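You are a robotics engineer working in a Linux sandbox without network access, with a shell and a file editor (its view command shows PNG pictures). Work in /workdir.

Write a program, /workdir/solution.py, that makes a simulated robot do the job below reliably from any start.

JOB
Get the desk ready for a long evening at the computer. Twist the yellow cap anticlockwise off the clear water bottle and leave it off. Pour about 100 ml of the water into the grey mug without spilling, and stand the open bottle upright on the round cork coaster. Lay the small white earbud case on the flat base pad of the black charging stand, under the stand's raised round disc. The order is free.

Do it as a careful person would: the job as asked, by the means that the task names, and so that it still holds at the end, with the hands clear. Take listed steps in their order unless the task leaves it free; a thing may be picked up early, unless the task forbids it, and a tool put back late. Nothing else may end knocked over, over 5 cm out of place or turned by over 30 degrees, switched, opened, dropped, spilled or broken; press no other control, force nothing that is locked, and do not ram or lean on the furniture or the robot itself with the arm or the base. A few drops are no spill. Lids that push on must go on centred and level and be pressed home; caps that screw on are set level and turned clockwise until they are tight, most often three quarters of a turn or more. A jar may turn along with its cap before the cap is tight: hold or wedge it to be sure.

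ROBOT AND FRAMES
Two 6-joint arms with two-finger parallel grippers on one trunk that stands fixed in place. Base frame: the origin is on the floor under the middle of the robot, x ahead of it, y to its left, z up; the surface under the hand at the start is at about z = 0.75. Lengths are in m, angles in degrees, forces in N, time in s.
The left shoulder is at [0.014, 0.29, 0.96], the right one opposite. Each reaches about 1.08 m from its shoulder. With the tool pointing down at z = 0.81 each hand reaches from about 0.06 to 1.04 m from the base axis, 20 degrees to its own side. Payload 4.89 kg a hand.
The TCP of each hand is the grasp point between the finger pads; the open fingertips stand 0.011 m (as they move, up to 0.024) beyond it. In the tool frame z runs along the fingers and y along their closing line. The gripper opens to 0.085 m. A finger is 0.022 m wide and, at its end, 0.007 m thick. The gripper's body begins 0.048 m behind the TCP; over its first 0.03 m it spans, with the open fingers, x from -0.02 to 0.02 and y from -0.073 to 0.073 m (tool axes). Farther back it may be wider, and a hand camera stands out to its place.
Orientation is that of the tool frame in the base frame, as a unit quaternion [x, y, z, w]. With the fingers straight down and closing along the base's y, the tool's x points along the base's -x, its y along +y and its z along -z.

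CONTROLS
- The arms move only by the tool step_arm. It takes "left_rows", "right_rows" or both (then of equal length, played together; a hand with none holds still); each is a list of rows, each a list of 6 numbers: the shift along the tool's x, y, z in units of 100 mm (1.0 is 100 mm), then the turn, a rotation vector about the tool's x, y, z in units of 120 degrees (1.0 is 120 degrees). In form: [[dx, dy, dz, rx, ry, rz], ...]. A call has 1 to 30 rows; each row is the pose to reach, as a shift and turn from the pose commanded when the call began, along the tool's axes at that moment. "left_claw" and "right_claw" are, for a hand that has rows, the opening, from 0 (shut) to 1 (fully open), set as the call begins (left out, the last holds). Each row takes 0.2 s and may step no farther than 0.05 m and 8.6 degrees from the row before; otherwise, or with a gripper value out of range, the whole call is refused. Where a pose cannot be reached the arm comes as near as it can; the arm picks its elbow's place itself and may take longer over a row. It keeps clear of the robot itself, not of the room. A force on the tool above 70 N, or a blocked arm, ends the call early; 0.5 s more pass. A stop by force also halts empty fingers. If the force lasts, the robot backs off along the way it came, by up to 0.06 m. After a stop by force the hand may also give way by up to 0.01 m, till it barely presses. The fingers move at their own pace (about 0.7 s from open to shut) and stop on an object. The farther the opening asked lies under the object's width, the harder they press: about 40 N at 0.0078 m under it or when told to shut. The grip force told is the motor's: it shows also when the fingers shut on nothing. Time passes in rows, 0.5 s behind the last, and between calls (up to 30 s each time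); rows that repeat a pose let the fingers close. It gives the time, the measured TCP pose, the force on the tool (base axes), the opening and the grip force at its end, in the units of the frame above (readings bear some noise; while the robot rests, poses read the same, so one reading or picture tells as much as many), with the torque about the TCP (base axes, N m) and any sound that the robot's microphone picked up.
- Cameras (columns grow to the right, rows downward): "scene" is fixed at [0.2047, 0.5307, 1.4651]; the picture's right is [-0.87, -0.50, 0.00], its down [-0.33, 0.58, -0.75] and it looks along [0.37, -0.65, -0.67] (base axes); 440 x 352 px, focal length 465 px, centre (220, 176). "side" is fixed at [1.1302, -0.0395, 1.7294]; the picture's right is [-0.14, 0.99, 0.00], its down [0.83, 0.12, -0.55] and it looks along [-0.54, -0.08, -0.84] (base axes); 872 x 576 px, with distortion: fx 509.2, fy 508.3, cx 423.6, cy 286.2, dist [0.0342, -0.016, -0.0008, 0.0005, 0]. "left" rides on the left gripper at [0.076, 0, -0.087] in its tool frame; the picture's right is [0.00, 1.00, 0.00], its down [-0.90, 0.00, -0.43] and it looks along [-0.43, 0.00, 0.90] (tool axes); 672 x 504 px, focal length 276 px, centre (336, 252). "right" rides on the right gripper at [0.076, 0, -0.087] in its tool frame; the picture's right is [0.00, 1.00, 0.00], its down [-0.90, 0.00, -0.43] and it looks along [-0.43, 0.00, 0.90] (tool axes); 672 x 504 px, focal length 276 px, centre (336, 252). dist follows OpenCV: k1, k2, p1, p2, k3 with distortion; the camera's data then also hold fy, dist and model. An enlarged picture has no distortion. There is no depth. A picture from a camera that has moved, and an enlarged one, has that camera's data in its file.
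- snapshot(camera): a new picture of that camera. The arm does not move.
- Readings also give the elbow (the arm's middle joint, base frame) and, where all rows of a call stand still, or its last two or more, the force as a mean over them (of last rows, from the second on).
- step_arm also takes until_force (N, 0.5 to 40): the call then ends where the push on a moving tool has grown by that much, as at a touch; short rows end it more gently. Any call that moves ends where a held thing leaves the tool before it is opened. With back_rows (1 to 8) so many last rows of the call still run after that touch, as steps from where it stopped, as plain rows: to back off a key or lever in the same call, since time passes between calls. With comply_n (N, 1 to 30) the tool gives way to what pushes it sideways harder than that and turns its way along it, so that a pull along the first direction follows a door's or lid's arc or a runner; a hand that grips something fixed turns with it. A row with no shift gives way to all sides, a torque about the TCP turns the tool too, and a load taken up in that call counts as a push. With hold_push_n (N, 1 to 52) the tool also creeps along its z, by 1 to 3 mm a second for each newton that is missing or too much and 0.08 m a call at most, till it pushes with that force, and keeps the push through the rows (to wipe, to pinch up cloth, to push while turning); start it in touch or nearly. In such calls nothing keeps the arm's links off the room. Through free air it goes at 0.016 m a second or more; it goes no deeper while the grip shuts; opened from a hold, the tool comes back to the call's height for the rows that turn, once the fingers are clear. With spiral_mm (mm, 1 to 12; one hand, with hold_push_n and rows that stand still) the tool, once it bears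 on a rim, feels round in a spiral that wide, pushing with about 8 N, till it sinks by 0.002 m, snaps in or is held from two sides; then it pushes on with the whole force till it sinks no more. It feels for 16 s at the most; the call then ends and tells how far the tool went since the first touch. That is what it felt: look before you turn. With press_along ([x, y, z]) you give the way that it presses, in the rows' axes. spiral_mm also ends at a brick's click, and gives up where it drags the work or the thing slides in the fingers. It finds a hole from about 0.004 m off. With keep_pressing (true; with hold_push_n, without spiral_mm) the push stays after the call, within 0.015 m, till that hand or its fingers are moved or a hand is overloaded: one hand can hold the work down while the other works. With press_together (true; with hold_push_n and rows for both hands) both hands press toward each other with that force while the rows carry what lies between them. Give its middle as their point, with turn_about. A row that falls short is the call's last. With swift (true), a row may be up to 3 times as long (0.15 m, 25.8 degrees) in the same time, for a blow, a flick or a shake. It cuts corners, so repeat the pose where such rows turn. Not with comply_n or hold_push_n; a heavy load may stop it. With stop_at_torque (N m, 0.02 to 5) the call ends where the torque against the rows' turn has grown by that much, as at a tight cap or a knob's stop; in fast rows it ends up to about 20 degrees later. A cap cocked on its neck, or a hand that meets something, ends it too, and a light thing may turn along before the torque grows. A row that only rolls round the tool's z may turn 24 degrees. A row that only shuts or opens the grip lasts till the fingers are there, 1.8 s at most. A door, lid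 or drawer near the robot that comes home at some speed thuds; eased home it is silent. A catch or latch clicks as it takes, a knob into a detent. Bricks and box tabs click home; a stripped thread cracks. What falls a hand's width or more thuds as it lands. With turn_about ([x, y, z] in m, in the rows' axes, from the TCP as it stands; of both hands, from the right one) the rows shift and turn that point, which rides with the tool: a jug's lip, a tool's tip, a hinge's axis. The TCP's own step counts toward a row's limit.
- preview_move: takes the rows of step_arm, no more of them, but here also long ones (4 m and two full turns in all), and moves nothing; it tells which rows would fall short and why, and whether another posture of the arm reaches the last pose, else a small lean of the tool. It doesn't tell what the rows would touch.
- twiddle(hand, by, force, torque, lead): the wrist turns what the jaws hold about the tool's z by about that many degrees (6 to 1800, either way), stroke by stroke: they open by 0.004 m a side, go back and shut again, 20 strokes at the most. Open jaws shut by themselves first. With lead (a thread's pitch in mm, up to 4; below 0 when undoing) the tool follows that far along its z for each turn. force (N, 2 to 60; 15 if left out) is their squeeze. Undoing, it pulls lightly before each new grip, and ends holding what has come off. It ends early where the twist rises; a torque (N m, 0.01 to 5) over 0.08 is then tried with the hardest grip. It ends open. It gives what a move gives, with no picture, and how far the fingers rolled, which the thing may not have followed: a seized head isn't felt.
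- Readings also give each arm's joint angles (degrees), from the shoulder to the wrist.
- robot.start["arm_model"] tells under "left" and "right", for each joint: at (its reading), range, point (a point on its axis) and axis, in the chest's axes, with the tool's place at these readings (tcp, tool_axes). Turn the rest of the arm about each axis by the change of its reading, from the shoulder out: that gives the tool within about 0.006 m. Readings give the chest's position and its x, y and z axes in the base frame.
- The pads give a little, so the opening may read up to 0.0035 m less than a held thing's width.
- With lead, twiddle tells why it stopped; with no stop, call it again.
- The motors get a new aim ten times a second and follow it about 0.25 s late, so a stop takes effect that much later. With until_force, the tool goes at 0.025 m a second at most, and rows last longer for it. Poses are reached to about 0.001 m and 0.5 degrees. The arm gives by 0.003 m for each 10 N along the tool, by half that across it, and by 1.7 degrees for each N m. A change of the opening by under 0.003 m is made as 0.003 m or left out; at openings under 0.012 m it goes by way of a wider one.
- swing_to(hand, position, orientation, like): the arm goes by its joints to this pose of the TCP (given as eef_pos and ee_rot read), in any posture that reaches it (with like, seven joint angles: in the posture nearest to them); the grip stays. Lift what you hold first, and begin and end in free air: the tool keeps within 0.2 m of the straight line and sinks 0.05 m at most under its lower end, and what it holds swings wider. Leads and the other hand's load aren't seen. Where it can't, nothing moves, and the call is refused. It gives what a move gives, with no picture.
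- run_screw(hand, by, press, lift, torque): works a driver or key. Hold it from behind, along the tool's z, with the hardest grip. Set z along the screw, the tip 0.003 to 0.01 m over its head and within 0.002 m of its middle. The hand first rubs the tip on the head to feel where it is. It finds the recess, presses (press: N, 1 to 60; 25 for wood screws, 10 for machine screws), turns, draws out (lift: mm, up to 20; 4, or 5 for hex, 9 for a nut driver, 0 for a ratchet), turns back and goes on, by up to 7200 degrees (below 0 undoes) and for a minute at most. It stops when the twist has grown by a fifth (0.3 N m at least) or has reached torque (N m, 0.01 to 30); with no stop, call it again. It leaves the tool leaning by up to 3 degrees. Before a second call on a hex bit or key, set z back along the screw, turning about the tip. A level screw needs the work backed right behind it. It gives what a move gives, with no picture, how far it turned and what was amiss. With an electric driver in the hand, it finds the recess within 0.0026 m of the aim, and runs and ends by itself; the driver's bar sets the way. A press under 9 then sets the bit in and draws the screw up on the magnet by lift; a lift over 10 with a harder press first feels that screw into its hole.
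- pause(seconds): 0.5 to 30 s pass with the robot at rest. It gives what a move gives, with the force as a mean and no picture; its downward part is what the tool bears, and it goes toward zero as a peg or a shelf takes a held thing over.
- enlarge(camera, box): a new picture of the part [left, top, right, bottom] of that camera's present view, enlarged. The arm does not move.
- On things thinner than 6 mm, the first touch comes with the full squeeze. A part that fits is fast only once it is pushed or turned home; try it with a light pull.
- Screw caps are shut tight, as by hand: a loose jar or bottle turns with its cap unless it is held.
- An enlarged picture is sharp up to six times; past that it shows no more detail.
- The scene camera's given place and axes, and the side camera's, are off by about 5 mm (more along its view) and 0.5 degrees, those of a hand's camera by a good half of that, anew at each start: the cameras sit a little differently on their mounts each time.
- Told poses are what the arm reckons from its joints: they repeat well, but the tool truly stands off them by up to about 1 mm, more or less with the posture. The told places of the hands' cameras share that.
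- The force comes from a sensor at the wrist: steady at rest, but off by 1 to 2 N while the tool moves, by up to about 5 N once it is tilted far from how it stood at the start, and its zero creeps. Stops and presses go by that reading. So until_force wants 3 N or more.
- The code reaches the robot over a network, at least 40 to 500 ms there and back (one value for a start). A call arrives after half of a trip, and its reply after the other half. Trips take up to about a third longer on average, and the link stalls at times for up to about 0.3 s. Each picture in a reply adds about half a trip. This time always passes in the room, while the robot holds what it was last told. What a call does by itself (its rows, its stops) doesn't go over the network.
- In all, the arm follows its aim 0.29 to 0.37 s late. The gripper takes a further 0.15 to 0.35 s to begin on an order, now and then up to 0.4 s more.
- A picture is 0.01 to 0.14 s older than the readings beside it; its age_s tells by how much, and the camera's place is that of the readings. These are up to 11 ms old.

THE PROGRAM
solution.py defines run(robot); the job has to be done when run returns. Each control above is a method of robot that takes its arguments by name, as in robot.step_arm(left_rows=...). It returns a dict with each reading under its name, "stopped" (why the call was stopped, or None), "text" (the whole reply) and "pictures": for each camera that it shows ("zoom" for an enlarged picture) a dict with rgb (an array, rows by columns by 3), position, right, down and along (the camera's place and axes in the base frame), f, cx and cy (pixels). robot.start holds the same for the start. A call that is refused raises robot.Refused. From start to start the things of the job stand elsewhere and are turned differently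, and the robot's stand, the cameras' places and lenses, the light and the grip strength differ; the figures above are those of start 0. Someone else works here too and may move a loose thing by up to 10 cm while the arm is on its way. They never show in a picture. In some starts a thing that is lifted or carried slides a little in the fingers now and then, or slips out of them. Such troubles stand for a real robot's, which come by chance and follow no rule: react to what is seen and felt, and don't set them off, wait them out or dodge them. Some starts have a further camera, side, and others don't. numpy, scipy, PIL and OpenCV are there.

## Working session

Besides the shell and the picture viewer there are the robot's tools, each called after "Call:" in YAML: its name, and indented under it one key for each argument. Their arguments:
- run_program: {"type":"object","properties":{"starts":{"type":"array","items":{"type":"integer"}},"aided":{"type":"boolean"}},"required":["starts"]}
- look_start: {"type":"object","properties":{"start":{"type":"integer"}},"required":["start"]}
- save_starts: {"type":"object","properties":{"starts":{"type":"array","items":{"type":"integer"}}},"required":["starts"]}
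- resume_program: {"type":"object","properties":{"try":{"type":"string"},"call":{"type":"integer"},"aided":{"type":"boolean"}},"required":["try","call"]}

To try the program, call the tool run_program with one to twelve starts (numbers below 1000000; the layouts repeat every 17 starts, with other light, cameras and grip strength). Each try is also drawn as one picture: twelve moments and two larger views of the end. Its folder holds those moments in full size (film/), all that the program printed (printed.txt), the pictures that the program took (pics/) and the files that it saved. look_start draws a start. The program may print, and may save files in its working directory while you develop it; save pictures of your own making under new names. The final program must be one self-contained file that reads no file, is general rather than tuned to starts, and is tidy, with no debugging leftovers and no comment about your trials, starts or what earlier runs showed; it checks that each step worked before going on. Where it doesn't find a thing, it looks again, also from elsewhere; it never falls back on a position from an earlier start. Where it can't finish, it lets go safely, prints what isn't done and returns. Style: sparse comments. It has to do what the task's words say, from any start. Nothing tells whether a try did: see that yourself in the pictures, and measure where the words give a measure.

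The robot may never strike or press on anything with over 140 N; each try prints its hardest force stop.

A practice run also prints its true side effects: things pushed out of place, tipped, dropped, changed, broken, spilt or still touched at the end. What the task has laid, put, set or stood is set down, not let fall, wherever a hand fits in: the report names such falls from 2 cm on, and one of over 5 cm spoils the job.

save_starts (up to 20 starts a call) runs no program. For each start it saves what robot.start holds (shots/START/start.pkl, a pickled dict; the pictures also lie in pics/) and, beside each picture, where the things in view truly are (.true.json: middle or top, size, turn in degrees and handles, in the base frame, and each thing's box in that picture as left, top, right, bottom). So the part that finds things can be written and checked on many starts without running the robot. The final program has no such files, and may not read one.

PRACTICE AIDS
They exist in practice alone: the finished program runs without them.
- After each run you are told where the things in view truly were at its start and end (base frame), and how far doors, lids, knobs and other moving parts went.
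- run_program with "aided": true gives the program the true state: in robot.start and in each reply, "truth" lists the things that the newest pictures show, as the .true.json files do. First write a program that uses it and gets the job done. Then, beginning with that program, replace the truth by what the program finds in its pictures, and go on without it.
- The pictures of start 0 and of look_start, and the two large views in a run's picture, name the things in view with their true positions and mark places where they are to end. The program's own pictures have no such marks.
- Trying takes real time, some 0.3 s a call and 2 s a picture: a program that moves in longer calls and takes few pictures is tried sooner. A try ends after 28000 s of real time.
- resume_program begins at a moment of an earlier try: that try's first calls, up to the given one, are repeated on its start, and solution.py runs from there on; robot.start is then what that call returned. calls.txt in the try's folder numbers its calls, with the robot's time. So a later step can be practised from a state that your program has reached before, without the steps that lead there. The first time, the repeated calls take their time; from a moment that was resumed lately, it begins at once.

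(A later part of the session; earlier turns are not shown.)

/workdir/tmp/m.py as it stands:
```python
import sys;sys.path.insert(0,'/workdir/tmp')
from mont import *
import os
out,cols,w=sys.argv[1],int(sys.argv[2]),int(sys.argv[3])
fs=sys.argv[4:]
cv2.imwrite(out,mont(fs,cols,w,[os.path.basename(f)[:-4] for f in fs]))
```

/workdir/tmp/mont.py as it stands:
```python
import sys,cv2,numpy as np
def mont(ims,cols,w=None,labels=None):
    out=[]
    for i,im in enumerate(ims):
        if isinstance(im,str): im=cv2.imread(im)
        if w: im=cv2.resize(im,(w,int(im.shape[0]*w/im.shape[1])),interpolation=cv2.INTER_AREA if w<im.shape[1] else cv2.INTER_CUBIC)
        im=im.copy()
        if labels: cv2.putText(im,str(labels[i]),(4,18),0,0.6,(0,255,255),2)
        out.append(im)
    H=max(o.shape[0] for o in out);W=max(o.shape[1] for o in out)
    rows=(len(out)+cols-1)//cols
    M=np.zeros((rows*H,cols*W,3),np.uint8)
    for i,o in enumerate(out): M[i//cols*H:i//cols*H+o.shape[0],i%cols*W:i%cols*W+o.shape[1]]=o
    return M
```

Call:
run_program:
  starts: [0,6,10,12]
  aided: true

```text
start 0: the program ran to its end; ended at 792 s after 396 calls; force stops 0; side effects: none; picture: runs/032_start0/film.png
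truly, at the start (base frame, m): water bottle middle [0.492, -0.046, 0.856], turned -132.0 degrees; mug middle [0.587, -0.364, 0.797], turned 90.0 degrees; coaster top [0.504, 0.116, 0.756], turned 124.0 degrees; earbud case middle [0.627, -0.252, 0.758], turned -160.0 degrees; charging stand base pad top [0.947, -0.074, 0.767], turned -79.0 degrees; lid middle [0.492, -0.046, 0.96], turned -132.0 degrees; coaster middle [0.504, 0.116, 0.753], turned 124.0 degrees
truly, at the end (base frame, m): water bottle middle [0.492, -0.046, 0.856], turned -132.0 degrees; mug middle [0.587, -0.364, 0.797], turned 90.0 degrees; coaster top [0.504, 0.116, 0.756], turned 124.0 degrees; earbud case middle [0.543, -0.178, 0.758], turned -84.0 degrees; charging stand base pad top [0.947, -0.074, 0.767], turned -79.0 degrees; lid middle [0.492, -0.046, 0.96], turned -132.0 degrees
truly, parts that move: system key slides from 0 (shut) to 4 (open) mm: -0 at the start, -0 to -0 on the way, -0 at the end; alt key slides from 0 (shut) to 4 (open) mm: -0 at the start, -0 to -0 on the way, -0 at the end; control key slides from 0 (shut) to 4 (open) mm: -0 at the start, -0 to -0 on the way, -0 at the end; shift key slides from 0 (shut) to 4 (open) mm: -0 at the start, -0 to -0 on the way, -0 at the end; letter z key slides from 0 (shut) to 4 (open) mm: -0 at the start, -0 to -0 on the way, -0 at the end; letter x key slides from 0 (shut) to 4 (open) mm: -0 at the start, -0 to -0 on the way, -0 at the end; earbud case lid turns from 0 (shut) to 105 (open) degrees: -0 at the start, -0 to 84.8 on the way, 29.9 at the end; letter c key slides from 0 (shut) to 4 (open) mm: -0 at the start, -0 to -0 on the way, -0 at the end
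trouble 2 the right hand stopped: stopped in row 3 (right hand): the held thing left the tool; the commanded pose is now the measured one
trouble 4 the case could not be picked up
trouble 5 the case could not be picked up
trouble 6 the case could not be picked up
trouble 7 the case could not be picked up

start 6: the program ran to its end; ended at 814 s after 417 calls; force stops 0; side effects: none; picture: runs/032_start6/film.png
truly, at the start (base frame, m): water bottle middle [0.589, 0.065, 0.856], turned 127.0 degrees; mug middle [0.525, -0.376, 0.797], turned -83.0 degrees; coaster top [0.587, 0.314, 0.756], turned -167.0 degrees; earbud case middle [0.625, -0.135, 0.758], turned 46.0 degrees; charging stand base pad top [0.997, -0.024, 0.767], turned -79.0 degrees; lid middle [0.589, 0.065, 0.96], turned 127.0 degrees; coaster middle [0.587, 0.314, 0.753], turned -167.0 degrees; earbud case lid middle [0.625, -0.135, 0.771], turned to -0.0 degrees (shut 0.0, open 105.0)
truly, at the end (base frame, m): water bottle middle [0.589, 0.065, 0.856], turned 127.0 degrees; mug middle [0.525, -0.376, 0.797], turned -83.0 degrees; coaster top [0.587, 0.314, 0.756], turned -167.0 degrees; earbud case middle [0.618, -0.107, 0.758], turned 9.0 degrees; charging stand base pad top [0.997, -0.024, 0.767], turned -79.0 degrees
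truly, parts that move: earbud case lid turns from 0 (shut) to 105 (open) degrees: -0 at the start, -0 to 30.1 on the way, 30.1 at the end; alt key slides from 0 (shut) to 4 (open) mm: -0 at the start, -0 to -0 on the way, -0 at the end; space bar slides from 0 (shut) to 4 (open) mm: -0 at the start, -0 to -0 on the way, -0 at the end; system key slides from 0 (shut) to 4 (open) mm: -0 at the start, -0 to -0 on the way, -0 at the end; letter c key slides from 0 (shut) to 4 (open) mm: -0 at the start, -0 to -0 on the way, -0 at the end; letter x key slides from 0 (shut) to 4 (open) mm: -0 at the start, -0 to -0 on the way, -0 at the end; letter v key slides from 0 (shut) to 4 (open) mm: -0 at the start, -0 to -0 on the way, -0 at the end; control key slides from 0 (shut) to 4 (open) mm: -0 at the start, -0 to -0 on the way, -0 at the end
trouble 0 the right hand stopped: stopped in row 3 (right hand): the held thing left the tool; the commanded pose is now the measured one
trouble 1 the case could not be picked up
trouble 2 the case could not be picked up
trouble 3 the case could not be picked up
trouble 4 the case could not be picked up
trouble 5 the case could not be picked up
trouble 6 the case could not be picked up
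trouble 7 the case could not be picked up

start 10: the program ran to its end; ended at 375 s after 172 calls; force stops 0; side effects: bud case is still touched; bud lid is still touched; picture: runs/032_start10/film.png
truly, at the start (base frame, m): water bottle middle [0.62, 0.202, 0.856], turned -35.0 degrees; mug middle [0.59, -0.459, 0.797], turned -10.0 degrees; coaster top [0.536, 0.055, 0.756], turned -99.0 degrees; earbud case middle [0.582, -0.249, 0.758], turned -97.0 degrees; charging stand base pad top [0.997, -0.074, 0.767], turned -79.0 degrees; lid middle [0.62, 0.202, 0.96], turned -35.0 degrees; coaster middle [0.536, 0.055, 0.753], turned -99.0 degrees; desk lamp middle [0.696, 0.492, 0.955], turned 85.0 degrees; earbud case lid middle [0.582, -0.249, 0.771], turned to -0.0 degrees (shut 0.0, open 105.0); blue phone middle [0.772, 0.105, 0.754], turned 11.0 degrees
truly, at the end (base frame, m): water bottle middle [0.62, 0.202, 0.856], turned -35.0 degrees; mug middle [0.59, -0.459, 0.797], turned -10.0 degrees; coaster top [0.536, 0.055, 0.756], turned -99.0 degrees; earbud case middle [0.513, -0.286, 0.773], turned -94.0 degrees; charging stand base pad top [0.997, -0.074, 0.767], turned -79.0 degrees; earbud case lid middle [0.513, -0.286, 0.787], turned to 1.9 degrees (shut 0.0, open 105.0); pen middle [0.733, -0.15, 0.755], turned -88.0 degrees; red usb stick middle [0.765, -0.376, 0.754], turned 45.0 degrees; long watch strap middle [0.777, -0.15, 0.752], turned to 0.8 degrees (shut -20.0, open 75.0); smart watch middle [0.775, -0.085, 0.755], turned 2.0 degrees; space bar middle [0.854, -0.317, 0.776], slid to -0.0 (shut 0.0, open 0.004); coaster middle [0.536, 0.055, 0.753], turned -99.0 degrees; alt key middle [0.857, -0.245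, 0.776], slid to -0.0 (shut 0.0, open 0.004); paint brush middle [0.767, -0.515, 0.758], turned -99.0 degrees; system key middle [0.858, -0.222, 0.776], slid to -0.0 (shut 0.0, open 0.004); second alt key middle [0.851, -0.388, 0.776], slid to -0.0 (shut 0.0, open 0.004)
truly, parts that move: earbud case lid turns from 0 (shut) to 105 (open) degrees: -0 at the start, -0 to 54.9 on the way, 1.9 at the end; system key slides from 0 (shut) to 4 (open) mm: -0 at the start, -0 to -0 on the way, -0 at the end; alt key slides from 0 (shut) to 4 (open) mm: -0 at the start, -0 to -0 on the way, -0 at the end; control key slides from 0 (shut) to 4 (open) mm: -0 at the start, -0 to -0 on the way, -0 at the end; letter z key slides from 0 (shut) to 4 (open) mm: -0 at the start, -0 to -0 on the way, -0 at the end; shift key slides from 0 (shut) to 4 (open) mm: -0 at the start, -0 to -0 on the way, -0 at the end; letter x key slides from 0 (shut) to 4 (open) mm: -0 at the start, -0 to -0 on the way, -0 at the end; long watch strap turns from -20 (shut) to 75 (open) degrees: 0.8 at the start, 0.8 to 0.8 on the way, 0.8 at the end
trouble 1 the right hand stopped: it fell short
trouble 2 the right hand stopped: it fell short
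trouble 3 the desk could not be looked over
trouble 4 the desk could not be looked over
trouble 5 the desk could not be looked over
trouble 6 the desk could not be looked over
trouble 7 the desk could not be looked over

start 12: the program ran to its end; ended at 271 s after 160 calls; force stops 0; side effects: none; picture: runs/032_start12/film.png
truly, at the start (base frame, m): water bottle middle [0.576, 0.076, 0.856], turned -8.0 degrees; mug middle [0.683, -0.239, 0.797], turned -3.0 degrees; coaster top [0.573, 0.302, 0.756], turned -73.0 degrees; earbud case middle [0.645, -0.034, 0.758], turned -177.0 degrees; charging stand base pad top [0.997, -0.024, 0.767], turned -79.0 degrees; lid middle [0.576, 0.076, 0.96], turned -8.0 degrees; earbud case lid middle [0.645, -0.034, 0.771], turned to -0.0 degrees (shut 0.0, open 105.0); pen middle [0.733, -0.1, 0.755], turned -88.0 degrees; long watch strap middle [0.777, -0.1, 0.752], turned to 0.8 degrees (shut -20.0, open 75.0); smart watch middle [0.775, -0.035, 0.755], turned 2.0 degrees; coaster middle [0.573, 0.302, 0.753], turned -73.0 degrees; red usb stick middle [0.765, -0.326, 0.754], turned 45.0 degrees
truly, at the end (base frame, m): water bottle middle [0.576, 0.076, 0.856], turned -8.0 degrees; mug middle [0.683, -0.239, 0.797], turned -3.0 degrees; coaster top [0.573, 0.302, 0.756], turned -73.0 degrees; earbud case middle [0.604, -0.006, 0.758], turned 144.0 degrees; charging stand base pad top [0.997, -0.024, 0.767], turned -79.0 degrees
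truly, parts that move: earbud case lid turns from 0 (shut) to 105 (open) degrees: -0 at the start, -0 to 54.2 on the way, 0.2 at the end; long watch strap turns from -20 (shut) to 75 (open) degrees: 0.8 at the start, 0.8 to 0.8 on the way, 0.8 at the end; alt key slides from 0 (shut) to 4 (open) mm: -0 at the start, -0 to -0 on the way, -0 at the end; space bar slides from 0 (shut) to 4 (open) mm: -0 at the start, -0 to -0 on the way, -0 at the end; system key slides from 0 (shut) to 4 (open) mm: -0 at the start, -0 to -0 on the way, -0 at the end; letter c key slides from 0 (shut) to 4 (open) mm: -0 at the start, -0 to -0 on the way, -0 at the end; letter x key slides from 0 (shut) to 4 (open) mm: -0 at the start, -0 to -0 on the way, -0 at the end; letter v key slides from 0 (shut) to 4 (open) mm: -0 at the start, -0 to -0 on the way, -0 at the end
trouble 2 there is no room for the fingers round the case
trouble 3 there is no room for the fingers round the case
trouble 4 there is no room for the fingers round the case
trouble 5 there is no room for the fingers round the case
trouble 6 there is no room for the fingers round the case
trouble 7 there is no room for the fingers round the case
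```

```bash
cd /workdir && for s in 0 6 10 12; do echo == $s; grep -E '^(T |fold|stroke|open case|pinched|stopped)' runs/032_start$s/log.txt | cut -c1-220 | head -48; done
```

```text
== 0
stopped right stopped in row 15 (right hand): the force on the tool changed by as much as was asked; the commanded pose now lies on the row's line, as far along as the tool got [   0.6005   -0.1808    0.7744 -156.0375   
stopped right stopped in row 3 (right hand): the force on the tool changed by as much as was asked; the commanded pose now lies on the row's line, as far along as the tool got [   0.6006   -0.1806    0.7744 -156.0375   9
T 0 hang tcp 0.095 tilt 54 z [0.775, 0.821] lid 53.5 hinge -0.021 128
stroke [0. 0. 0.] [ 0.0007 -0.      0.0601] [-0.2  0.  -1.7]
stopped right stopped in row 7 (right hand): the force on the tool changed by as much as was asked; the commanded pose now lies on the row's line, as far along as the tool got [  0.6002  -0.1404   0.8195  27.4076  50.   
stopped right stopped in row 3 (right hand): the force on the tool changed by as much as was asked; the commanded pose now lies on the row's line, as far along as the tool got [  0.5997  -0.1406   0.8183  27.4076  50.   
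fold [  0.6     -0.14     0.7745  27.4076  50.     180.    ] [-0.0003 -0.0006  0.0438]
stroke [-0.8878 -0.4603 -0.    ] [-0.0285 -0.0162  0.0218] [-2.2  0.6 -1.6]
stopped right stopped in row 4 (right hand): the force on the tool changed by as much as was asked; the commanded pose now lies on the row's line, as far along as the tool got [  0.5716  -0.1551   0.7912  27.4076  50.   
stopped right stopped in row 2 (right hand): the force on the tool changed by as much as was asked; the commanded pose now lies on the row's line, as far along as the tool got [  0.5716  -0.1552   0.7911  27.4076  50.   
fold [  0.6     -0.14     0.7745  27.4076  50.     180.    ] [-0.0284 -0.0152  0.0166]
T 0 fold tcp 0.142 tilt 0 z [0.75, 0.766] lid 0.8 hinge -0.021 153
T 0 pinch tcp 0.276 tilt 0 z [0.75, 0.766] lid 0.8 hinge -0.05 159
stopped right stopped in row 12 (right hand): the force on the tool changed by as much as was asked; the commanded pose now lies on the row's line, as far along as the tool got [  0.5737  -0.1541   0.7751 187.2726  90.  
stopped right stopped in row 3 (right hand): the force on the tool changed by as much as was asked; the commanded pose now lies on the row's line, as far along as the tool got [  0.5738  -0.154    0.7751 187.2726  90.   
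T 1 hang tcp 0.096 tilt 54 z [0.776, 0.821] lid 53.9 hinge 0.026 220
stroke [0. 0. 0.] [-0.0002 -0.0001  0.06  ] [-1.9  1.2 -1.3]
stopped right stopped in row 7 (right hand): the force on the tool changed by as much as was asked; the commanded pose now lies on the row's line, as far along as the tool got [  0.5805  -0.1595   0.8198  26.5651  50.   
stopped right stopped in row 3 (right hand): the force on the tool changed by as much as was asked; the commanded pose now lies on the row's line, as far along as the tool got [  0.5811  -0.1592   0.8191  26.5651  50.   
fold [  0.58    -0.16     0.7745  26.5651  50.     180.    ] [0.0011 0.0008 0.0446]
stroke [-0.8944 -0.4472 -0.    ] [-0.0274 -0.0137  0.022 ] [-1.   0.9 -1.6]
stopped right stopped in row 4 (right hand): the force on the tool changed by as much as was asked; the commanded pose now lies on the row's line, as far along as the tool got [  0.5528  -0.1739   0.7914  26.5651  50.   
stopped right stopped in row 3 (right hand): the force on the tool changed by as much as was asked; the commanded pose now lies on the row's line, as far along as the tool got [  0.5526  -0.1739   0.7913  26.5651  50.   
fold [  0.58    -0.16     0.7745  26.5651  50.     180.    ] [-0.0274 -0.0139  0.0168]
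T 1 fold tcp 0.142 tilt 0 z [0.75, 0.766] lid 0.6 hinge 0.026 246
T 1 pinch tcp 0.276 tilt 0 z [0.75, 0.766] lid 0.6 hinge -0.004 252
stopped right stopped in row 12 (right hand): the force on the tool changed by as much as was asked; the commanded pose now lies on the row's line, as far along as the tool got [   0.555    -0.171     0.7748 -132.0865   
stopped right stopped in row 3 (right hand): the force on the tool changed by as much as was asked; the commanded pose now lies on the row's line, as far along as the tool got [   0.555    -0.171     0.7748 -132.0865   9
stopped right stopped in row 3 (right hand): the held thing left the tool; the commanded pose is now the measured one [  0.5541  -0.1712   0.8496  48.7212  50.     180.    ] [  0.5545  -0.1718   0.849   48.7212  50.     
T trouble 2 the right hand stopped: stopped in row 3 (right hand): the held thing left the tool; the commanded pose is now the measured one
T 3 hang tcp 0.099 tilt 54 z [0.775, 0.82] lid 84.4 hinge -0.019 346
stroke [0. 0. 0.] [ 0.0001 -0.0002  0.0605] [-1.2  0.5 -1.5]
stopped right stopped in row 6 (right hand): the force on the tool changed by as much as was asked; the commanded pose now lies on the row's line, as far along as the tool got [  0.5401  -0.1801   0.8238  26.5651  50.   
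stopped right stopped in row 13 (right hand): the force on the tool changed by as much as was asked; the commanded pose now lies on the row's line, as far along as the tool got [  0.5397  -0.1795   0.795   26.5651  50.  
stopped right stopped in row 2 (right hand): the force on the tool changed by as much as was asked; the commanded pose now lies on the row's line, as far along as the tool got [  0.5395  -0.1795   0.7949  26.5651  50.   
fold [  0.54    -0.18     0.7745  26.5651  50.     180.    ] [-0.0005  0.0005  0.0204]
T 3 fold tcp 0.146 tilt 0 z [0.75, 0.766] lid 29.9 hinge -0.018 363
T 3 pinch tcp 0.276 tilt 0 z [0.75, 0.766] lid 29.9 hinge -0.048 369
stopped right stopped in row 12 (right hand): the force on the tool changed by as much as was asked; the commanded pose now lies on the row's line, as far along as the tool got [  0.5427  -0.1773   0.7753 186.3987  90.  
stopped right stopped in row 3 (right hand): the force on the tool changed by as much as was asked; the commanded pose now lies on the row's line, as far along as the tool got [  0.5427  -0.1773   0.7752 186.3987  90.   
T trouble 4 the case could not be picked up
T trouble 5 the case could not be picked up
T trouble 6 the case could not be picked up
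T trouble 7 the case could not be picked up
== 6
stopped right stopped in row 15 (right hand): the force on the tool changed by as much as was asked; the commanded pose now lies on the row's line, as far along as the tool got [  0.5996  -0.1203   0.7751 -20.9454  90.  
stopped right stopped in row 3 (right hand): the force on the tool changed by as much as was asked; the commanded pose now lies on the row's line, as far along as the tool got [  0.5997  -0.1202   0.775  -20.9454  90.   
stopped right stopped in row 3 (right hand): the held thing left the tool; the commanded pose is now the measured one [  0.5986  -0.1255   0.8453  69.0554  50.     180.    ] [  0.599   -0.1254   0.8455  69.0554  50.     
T trouble 0 the right hand stopped: stopped in row 3 (right hand): the held thing left the tool; the commanded pose is now the measured one
T trouble 1 the case could not be picked up
T trouble 2 the case could not be picked up
T trouble 3 the case could not be picked up
T trouble 4 the case could not be picked up
T trouble 5 the case could not be picked up
T trouble 6 the case could not be picked up
T trouble 7 the case could not be picked up
== 10
T 0 hang tcp 0.095 tilt 55 z [0.775, 0.82] lid 54.7 hinge 0.024 72
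stroke [0. 0. 0.] [ 0.0004 -0.0004  0.0597] [ 0.8  0.6 -0.4]
stopped right stopped in row 7 (right hand): the force on the tool changed by as much as was asked; the commanded pose now lies on the row's line, as far along as the tool got [  0.5405  -0.2791   0.8201  16.2602  50.   
stopped right stopped in row 3 (right hand): the force on the tool changed by as much as was asked; the commanded pose now lies on the row's line, as far along as the tool got [  0.5401  -0.2793   0.8197  16.2602  50.   
fold [  0.54    -0.28     0.7745  16.2602  50.     180.    ] [0.0001 0.0007 0.0452]
stopped right stopped in row 7 (right hand): the force on the tool changed by as much as was asked; the commanded pose now lies on the row's line, as far along as the tool got [  0.533   -0.2815   0.8197  16.2602  50.   
stopped right stopped in row 3 (right hand): the force on the tool changed by as much as was asked; the commanded pose now lies on the row's line, as far along as the tool got [  0.5322  -0.2814   0.8186  16.2602  50.   
stroke [-0.96 -0.28 -0.  ] [-0.0078 -0.0014  0.0441] [ 1.4  0.5 -1.3]
stopped right stopped in row 12 (right hand): the force on the tool changed by as much as was asked; the commanded pose now lies on the row's line, as far along as the tool got [  0.5326  -0.2815   0.7909  16.2602  50.  
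stopped right stopped in row 2 (right hand): the force on the tool changed by as much as was asked; the commanded pose now lies on the row's line, as far along as the tool got [  0.5325  -0.2813   0.7908  16.2602  50.   
fold [  0.54    -0.28     0.7745  16.2602  50.     180.    ] [-0.0075 -0.0013  0.0163]
T 0 fold tcp 0.142 tilt 0 z [0.75, 0.766] lid 0.1 hinge 0.024 93
T 0 pinch tcp 0.276 tilt 0 z [0.75, 0.766] lid 0.1 hinge -0.004 98
stopped right stopped in row 12 (right hand): the force on the tool changed by as much as was asked; the commanded pose now lies on the row's line, as far along as the tool got [   0.5345   -0.2814    0.7752 -143.3536   
stopped right stopped in row 3 (right hand): the force on the tool changed by as much as was asked; the commanded pose now lies on the row's line, as far along as the tool got [   0.5343   -0.2814    0.7754 -143.3536   9
T 1 hang tcp 0.095 tilt 54 z [0.776, 0.821] lid 53.5 hinge -0.02 153
stroke [0. 0. 0.] [-0.0005  0.0003  0.0599] [ 1.5  0.8 -0.9]
stopped right stopped in row 7 (right hand): the force on the tool changed by as much as was asked; the commanded pose now lies on the row's line, as far along as the tool got [  0.5406  -0.2804   0.8192  16.2602  50.   
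stopped right stopped in row 2 (right hand): the force on the tool changed by as much as was asked; the commanded pose now lies on the row's line, as far along as the tool got [  0.5409  -0.2805   0.8187  16.2602  50.   
fold [  0.54    -0.28     0.7745  16.2602  50.     180.    ] [ 0.0009 -0.0005  0.0442]
stroke [-0.96 -0.28 -0.  ] [-0.0296 -0.0091  0.0218] [ 1.8  0.4 -0.3]
stopped right stopped in row 4 (right hand): the force on the tool changed by as much as was asked; the commanded pose now lies on the row's line, as far along as the tool got [  0.5106  -0.2898   0.7908  16.2602  50.   
stopped right stopped in row 3 (right hand): the force on the tool changed by as much as was asked; the commanded pose now lies on the row's line, as far along as the tool got [  0.5105  -0.2897   0.7906  16.2602  50.   
fold [  0.54    -0.28     0.7745  16.2602  50.     180.    ] [-0.0295 -0.0097  0.0161]
T 1 fold tcp 0.141 tilt 0 z [0.75, 0.766] lid 0.3 hinge -0.019 175
T 1 pinch tcp 0.276 tilt 0 z [0.75, 0.766] lid 0.3 hinge -0.049 180
stopped right None [  0.5137  -0.287    0.7945 175.841   90.     180.    ] [  0.5141  -0.2894   0.7665 175.841   90.     180.    ] [ 0.1 -0.9 -0.1] 0.058
T trouble 1 the right hand stopped: it fell short
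stroke [0. 0. 0.] [ 0.0002 -0.0002  0.0598] [-0.2  0.1 -0.4]
stopped right stopped in row 22 (right hand): the force on the tool changed by as much as was asked; the commanded pose now lies on the row's line, as far along as the tool got [  0.5399  -0.2799   0.775   16.2602  90.  
stopped right stopped in row 2 (right hand): the force on the tool changed by as much as was asked; the commanded pose now lies on the row's line, as far along as the tool got [  0.5399  -0.2798   0.775   16.2602  90.   
fold [  0.54    -0.28     0.7745  16.2602  90.     180.    ] [-0.0001  0.0002  0.0005]
T 2 hang tcp 0.1 tilt 54 z [0.775, 0.821] lid 54.2 hinge -0.021 248
stroke [0. 0. 0.] [ 0.0001 -0.0008  0.0601] [ 1.5  0.5 -0.1]
stopped right stopped in row 6 (right hand): the force on the tool changed by as much as was asked; the commanded pose now lies on the row's line, as far along as the tool got [  0.5399  -0.2801   0.8231  16.2602  50.   
stopped right stopped in row 3 (right hand): the force on the tool changed by as much as was asked; the commanded pose now lies on the row's line, as far along as the tool got [  0.5397  -0.2799   0.822   16.2602  50.   
fold [  0.54    -0.28     0.7745  16.2602  50.     180.    ] [-0.0003  0.0001  0.0475]
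stopped right stopped in row 2 (right hand): the force on the tool changed by as much as was asked; the commanded pose now lies on the row's line, as far along as the tool got [  0.5281  -0.2828   0.8196  16.2602  50.   
stroke [-0.96 -0.28 -0.  ] [-0.0307 -0.0095  0.0257] [2.2 0.6 0.1]
stopped right stopped in row 4 (right hand): the force on the tool changed by as much as was asked; the commanded pose now lies on the row's line, as far along as the tool got [  0.5088  -0.2886   0.7958  16.2602  50.   
stopped right stopped in row 2 (right hand): the force on the tool changed by as much as was asked; the commanded pose now lies on the row's line, as far along as the tool got [  0.509   -0.2888   0.7957  16.2602  50.   
fold [  0.54    -0.28     0.7745  16.2602  50.     180.    ] [-0.031  -0.0088  0.0212]
T 2 fold tcp 0.146 tilt 0 z [0.75, 0.766] lid 1.9 hinge -0.019 271
T 2 pinch tcp 0.276 tilt 0 z [0.75, 0.766] lid 1.9 hinge -0.049 276
stopped right None [  0.5124  -0.2857   0.7901 176.1028  90.     180.    ] [  0.5127  -0.2886   0.7665 176.1028  90.     180.    ] [-0.1 -0.3  0.7] 0.058
T trouble 2 the right hand stopped: it fell short
T trouble 3 the desk could not be looked over
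T trouble 4 the desk could not be looked over
== 12
stopped right stopped in row 15 (right hand): the force on the tool changed by as much as was asked; the commanded pose now lies on the row's line, as far along as the tool got [  0.5802  -0.0596   0.7748 -15.3048  90.  
stopped right stopped in row 3 (right hand): the force on the tool changed by as much as was asked; the commanded pose now lies on the row's line, as far along as the tool got [  0.5802  -0.0597   0.7747 -15.3048  90.   
T 0 hang tcp 0.095 tilt 54 z [0.775, 0.82] lid 54.1 hinge -0.019 77
stroke [0. 0. 0.] [ 0.0002 -0.      0.0606] [ 0.2  1.2 -0.7]
stopped right stopped in row 7 (right hand): the force on the tool changed by as much as was asked; the commanded pose now lies on the row's line, as far along as the tool got [  0.5797  -0.0596   0.82    34.6952  50.   
stopped right stopped in row 3 (right hand): the force on the tool changed by as much as was asked; the commanded pose now lies on the row's line, as far along as the tool got [  0.5796  -0.0596   0.8198  34.6952  50.   
fold [  0.58    -0.06     0.7745  34.6952  50.     180.    ] [-0.0004  0.0004  0.0453]
stroke [-0.8222 -0.5692 -0.    ] [-0.0269 -0.0178  0.0238] [0.8 1.2 0.1]
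stopped right stopped in row 5 (right hand): the force on the tool changed by as much as was asked; the commanded pose now lies on the row's line, as far along as the tool got [  0.5532  -0.0774   0.791   34.6952  50.   
stopped right stopped in row 3 (right hand): the force on the tool changed by as much as was asked; the commanded pose now lies on the row's line, as far along as the tool got [  0.553   -0.0775   0.7909  34.6952  50.   
fold [  0.58    -0.06     0.7745  34.6952  50.     180.    ] [-0.027  -0.0175  0.0164]
T 0 fold tcp 0.142 tilt 0 z [0.75, 0.766] lid 0.3 hinge -0.019 98
T 0 pinch tcp 0.276 tilt 0 z [0.75, 0.766] lid 0.3 hinge -0.047 102
stopped right stopped in row 12 (right hand): the force on the tool changed by as much as was asked; the commanded pose now lies on the row's line, as far along as the tool got [  0.5554  -0.0761   0.7752 194.6205  90.  
stopped right stopped in row 3 (right hand): the force on the tool changed by as much as was asked; the commanded pose now lies on the row's line, as far along as the tool got [  0.5553  -0.076    0.775  194.6205  90.   
T 1 hang tcp 0.096 tilt 53 z [0.775, 0.82] lid 52.7 hinge 0.027 150
stroke [0. 0. 0.] [-0.      0.0005  0.06  ] [ 1.1  1.4 -0.3]
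stopped right stopped in row 8 (right hand): the force on the tool changed by as much as was asked; the commanded pose now lies on the row's line, as far along as the tool got [  0.5606  -0.0801   0.8199  34.2157  50.   
stopped right stopped in row 12 (right hand): the force on the tool changed by as much as was asked; the commanded pose now lies on the row's line, as far along as the tool got [  0.5597  -0.0798   0.7916  34.2157  50.  
stopped right stopped in row 3 (right hand): the force on the tool changed by as much as was asked; the commanded pose now lies on the row's line, as far along as the tool got [  0.5595  -0.08     0.7914  34.2157  50.   
fold [  0.56    -0.08     0.7745  34.2157  50.     180.    ] [-0.0005 -0.      0.0169]
T 1 fold tcp 0.142 tilt 0 z [0.75, 0.766] lid 0.4 hinge 0.027 164
T 1 pinch tcp 0.276 tilt 0 z [0.75, 0.766] lid 0.4 hinge -0.002 168
stopped right stopped in row 12 (right hand): the force on the tool changed by as much as was asked; the commanded pose now lies on the row's line, as far along as the tool got [   0.5616   -0.077     0.7745 -125.5335   
stopped right stopped in row 3 (right hand): the force on the tool changed by as much as was asked; the commanded pose now lies on the row's line, as far along as the tool got [   0.5616   -0.077     0.7745 -125.5335   9
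T trouble 2 there is no room for the fingers round the case
T trouble 3 there is no room for the fingers round the case
T trouble 4 there is no room for the fingers round the case
T trouble 5 there is no room for the fingers round the case
T trouble 6 there is no room for the fingers round the case
T trouble 7 there is no room for the fingers round the case
```

View /workdir/runs/032_start10/film.png

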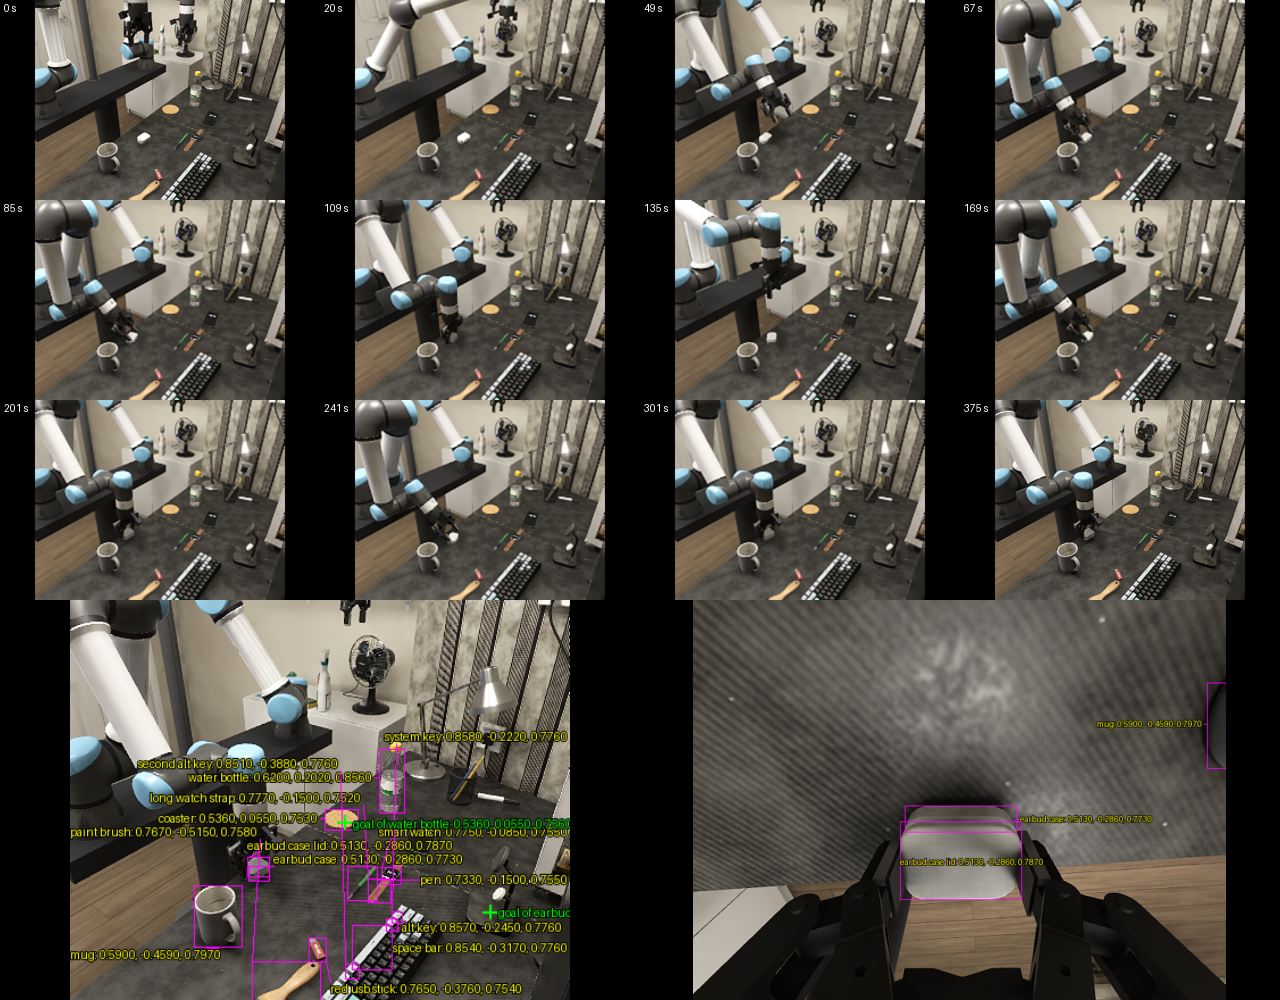

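```bash
cd /workdir && grep -vE '^(stopped|stand)' runs/032_start6/log.txt | cut -c1-200 | sed -n 1,50p; sed -n 30,75p runs/032_start6/calls.txt | cut -c1-150; ls runs/032_start6/pics | grep png | sed -n 1,40p; cat tmp/mkstate.py; cat dev/e14.py
```

```text
mount [ 0.0031 -0.0011 -0.0021 -0.0029  0.0032  0.0016] [1.0355 1.0178 0.9449]
survey 0.472 {'bottle': array([0.587, 0.052, 0.   ]), 'mug': array([ 0.522, -0.36 ,  0.   ]), 'coaster': array([0.585, 0.31 , 0.   ]), 'case': array([ 0.622, -0.136, 45.   ])}
glance stand [ 1.022 -0.064] [ 0.9976 -0.0252 11.6201] puck
glance coaster [0.585 0.31 ] [0.5853 0.3125 0.    ] coaster
glance case [ 0.622 -0.136] [ 0.6228 -0.1372 45.6111] case
slanted grasp 0.0193 [  0.6207  -0.1351   0.7745 -44.3889  50.     180.    ]
case not picked
glance case [ 0.6228 -0.1372] None
glance case (np.float64(0.6753169984312286), np.float64(-0.12067176922903416)) [ 0.6755 -0.1227 48.8265] case
slanted grasp -0.0097 [  0.6732  -0.1207   0.7745 -41.1735  50.     180.    ]
upright grasp 0.0198 [  0.6755  -0.1227   0.7745  48.8265  90.     180.    ] 0.06
case held 0.0441
put case [-0.0003 -0.0002  0.0005] [ 0.3 -0.2  1. ] 0.0441
glance case [ 0.5997 -0.1202] [  0.6001  -0.1226 -20.9446] case
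slanted grasp 0.0196 [  0.599   -0.1254   0.7745  69.0554  50.     180.    ]
case held 0.0581
seam 0.0158 0.36380005
T trouble 0 the right hand stopped: stopped in row 3 (right hand): the held thing left the tool; the commanded pose is now the measured one
glance case [ 0.5986 -0.1255] [ 0.6167 -0.107   8.8886] case
glance case [ 0.6167 -0.107 ] [ 0.6166 -0.1065  8.9909] case
slanted grasp 0.0193 [  0.6171  -0.1095   0.7745  98.9909  50.     180.    ]
case not picked
glance case [ 0.6166 -0.1065] [ 0.6169 -0.1067  9.069 ] case
slanted grasp 0.0193 [  0.6174  -0.1096   0.7745  99.069   50.     180.    ]
case not picked
glance case [ 0.6169 -0.1067] [ 0.6167 -0.1066  9.1138] case
slanted grasp 0.0193 [  0.6172  -0.1095   0.7745  99.1138  50.     180.    ]
case not picked
glance case [ 0.6167 -0.1066] [ 0.6168 -0.1064  9.0656] case
slanted grasp 0.0193 [  0.6172  -0.1094   0.7745  99.0656  50.     180.    ]
case not picked
glance case [ 0.6168 -0.1064] [ 0.6166 -0.1066  9.0594] case
slanted grasp 0.0193 [  0.6171  -0.1096   0.7745  99.0594  50.     180.    ]
case not picked
glance case [ 0.6166 -0.1066] [ 0.6166 -0.1066  9.0507] case
slanted grasp 0.0193 [  0.6171  -0.1095   0.7745  99.0507  50.     180.    ]
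case not picked
glance case [ 0.6166 -0.1066] [ 0.6164 -0.1064  8.8961] case
slanted grasp 0.0193 [  0.6169  -0.1094   0.7745  98.8961  50.     180.    ]
case not picked
glance case [ 0.6164 -0.1064] [ 0.6166 -0.1064  9.0612] case
slanted grasp 0.0193 [  0.6171  -0.1093   0.7745  99.0612  50.     180.    ]
case not picked
T trouble 1 the case could not be picked up
glance case [ 0.6166 -0.1064] [ 0.6166 -0.1066  8.9837] case
slanted grasp 0.0193 [  0.6171  -0.1095   0.7745  98.9837  50.     180.    ]
case not picked
glance case [ 0.6166 -0.1066] [ 0.6169 -0.1069  9.0183] case
slanted grasp 0.0193 [  0.6174  -0.1098   0.7745  99.0183  50.     180.    ]
case not picked
30 55.6 s step_arm
31 57.7 s step_arm
32 57.9 s enlarge
33 59.9 s step_arm
34 60.1 s enlarge
35 62.7 s step_arm
36 65.0 s step_arm
37 66.5 s step_arm
38 69.6 s step_arm
39 73.3 s step_arm
40 74.7 s step_arm
41 75.9 s step_arm
42 77.6 s step_arm
43 79.7 s step_arm
44 82.4 s step_arm
45 82.6 s enlarge
46 84.2 s step_arm
47 87.7 s step_arm
48 87.9 s enlarge
49 89.9 s step_arm
50 90.2 s enlarge
51 92.8 s step_arm
52 94.9 s step_arm
53 96.4 s step_arm
54 97.9 s step_arm
55 99.6 s pause
56 101.3 s step_arm
57 105.6 s step_arm
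58 107.7 s step_arm
59 110.6 s step_arm
60 110.8 s enlarge
61 112.2 s step_arm
62 112.5 s enlarge
63 114.1 s step_arm
64 118.4 s step_arm
65 118.6 s enlarge
66 120.0 s step_arm
67 124.3 s step_arm
68 124.5 s enlarge
69 125.8 s step_arm
70 130.1 s step_arm
71 130.2 s enlarge
72 131.7 s step_arm
73 135.9 s step_arm
74 136.2 s enlarge
75 137.4 s step_arm
000_left.png
000_right.png
000_scene.png
000_side.png
005_right.png
007_right.png
010_right.png
012_right.png
015_right.png
018_zoom.png
020_zoom.png
023_zoom.png
027_zoom.png
029_zoom.png
033_zoom.png
034_right.png
036_zoom.png
040_zoom.png
042_zoom.png
057_zoom.png
061_zoom.png
063_zoom.png
076_zoom.png
079_zoom.png
083_zoom.png
086_zoom.png
090_zoom.png
094_zoom.png
097_zoom.png
101_zoom.png
105_zoom.png
108_zoom.png
112_zoom.png
115_zoom.png
119_zoom.png
122_zoom.png
126_zoom.png
129_zoom.png
133_zoom.png
140_zoom.png
import sys; sys.path.insert(0,'/workdir/tmp')
from t2 import *
R='/workdir/runs/'+sys.argv[1]
pics=[load(f) for f in sorted(glob.glob(R+'/pics/*_right.png'))[:6]]
m,t=calibrate(pics),desk_tint(pics[1:]); V=[View(p,m,t) for p in pics[1:]]; c,fr=clutter_map(V)
P={n:candidates(V,n)[0][:3].tolist() for n in ('bottle','mug','coaster','case')}
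open('/workdir/dev/st.py','w').write(f'''


def restored(robot, **places):
    job = Job(robot)
    l, r, desk, eye = job.left, job.right, job.desk, job.eye
    l.flip = 1 if l.angles[5] > 0 else -1
    l.pose = np.r_[l.position, bearing(l.axes[:, 2]), 0, 0]
    r.pose = np.r_[r.position, bearing(r.axes[:, 1]) - 90, math.degrees(math.asin(min(-r.axes[2, 2], 1))), 180]
    eye.mount, eye.tint, eye.views, eye.capped = np.array({m.tolist()}), np.array({t.tolist()}), [None], False
    desk.front = {float(fr)}
    desk.set_clutter(np.unpackbits(np.frombuffer(bytes.fromhex('{np.packbits(c).tobytes().hex()}'), np.uint8))[:{c.size}].reshape({c.shape}) > 0)
    desk.places = {{k: np.array(v) for k, v in {P}.items()}}
    for n in list(desk.places):
        desk.claim(n)
    for k, v in places.items():
        if v is None: del desk.places[k]
        else: desk.places[k] = np.array(v, float)
    return job


def truth(job, tag):
    T = job.robot.snapshot(camera='right').get('truth') or []
    T = T['things'] if isinstance(T, dict) else T
    log(tag, job.right.position - [0, 0, DESK], job.right.width, [{{k: v for k, v in t.items() if k not in ('box', 'name', 'size', 'camera', 'handles')}} for t in T if 'earbud' in t['name']])
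''')
print(P)


def run(robot):
    job = restored(robot, bottle=(0.504, 0.115, 0), stand=(0.947, -0.074, 11), cap=(0.59, -0.08, 0))
    job.desk.handle = 90
    job.desk.places['case'] = np.r_[job.right.pose[:2], job.right.pose[3] + 90]
    truth(job, 'start')
    job.pinch_case_shut()
    truth(job, 'pinched')
    print(job.attempt(job.lay_case))
```

```bash
cd /workdir && python3 tmp/m.py tmp/a.png 4 380 runs/032_start6/pics/{057,061,063,076}_zoom.png $(ls runs/032_start0/pics/*zoom.png | tail -2) $(ls runs/031_start0/pics/*zoom.png | tail -2) $(ls runs/031_start10/pics/*zoom.png | tail -2) $(ls runs/031_start12/pics/*zoom.png | tail -2)
```

```text
(no output)
```

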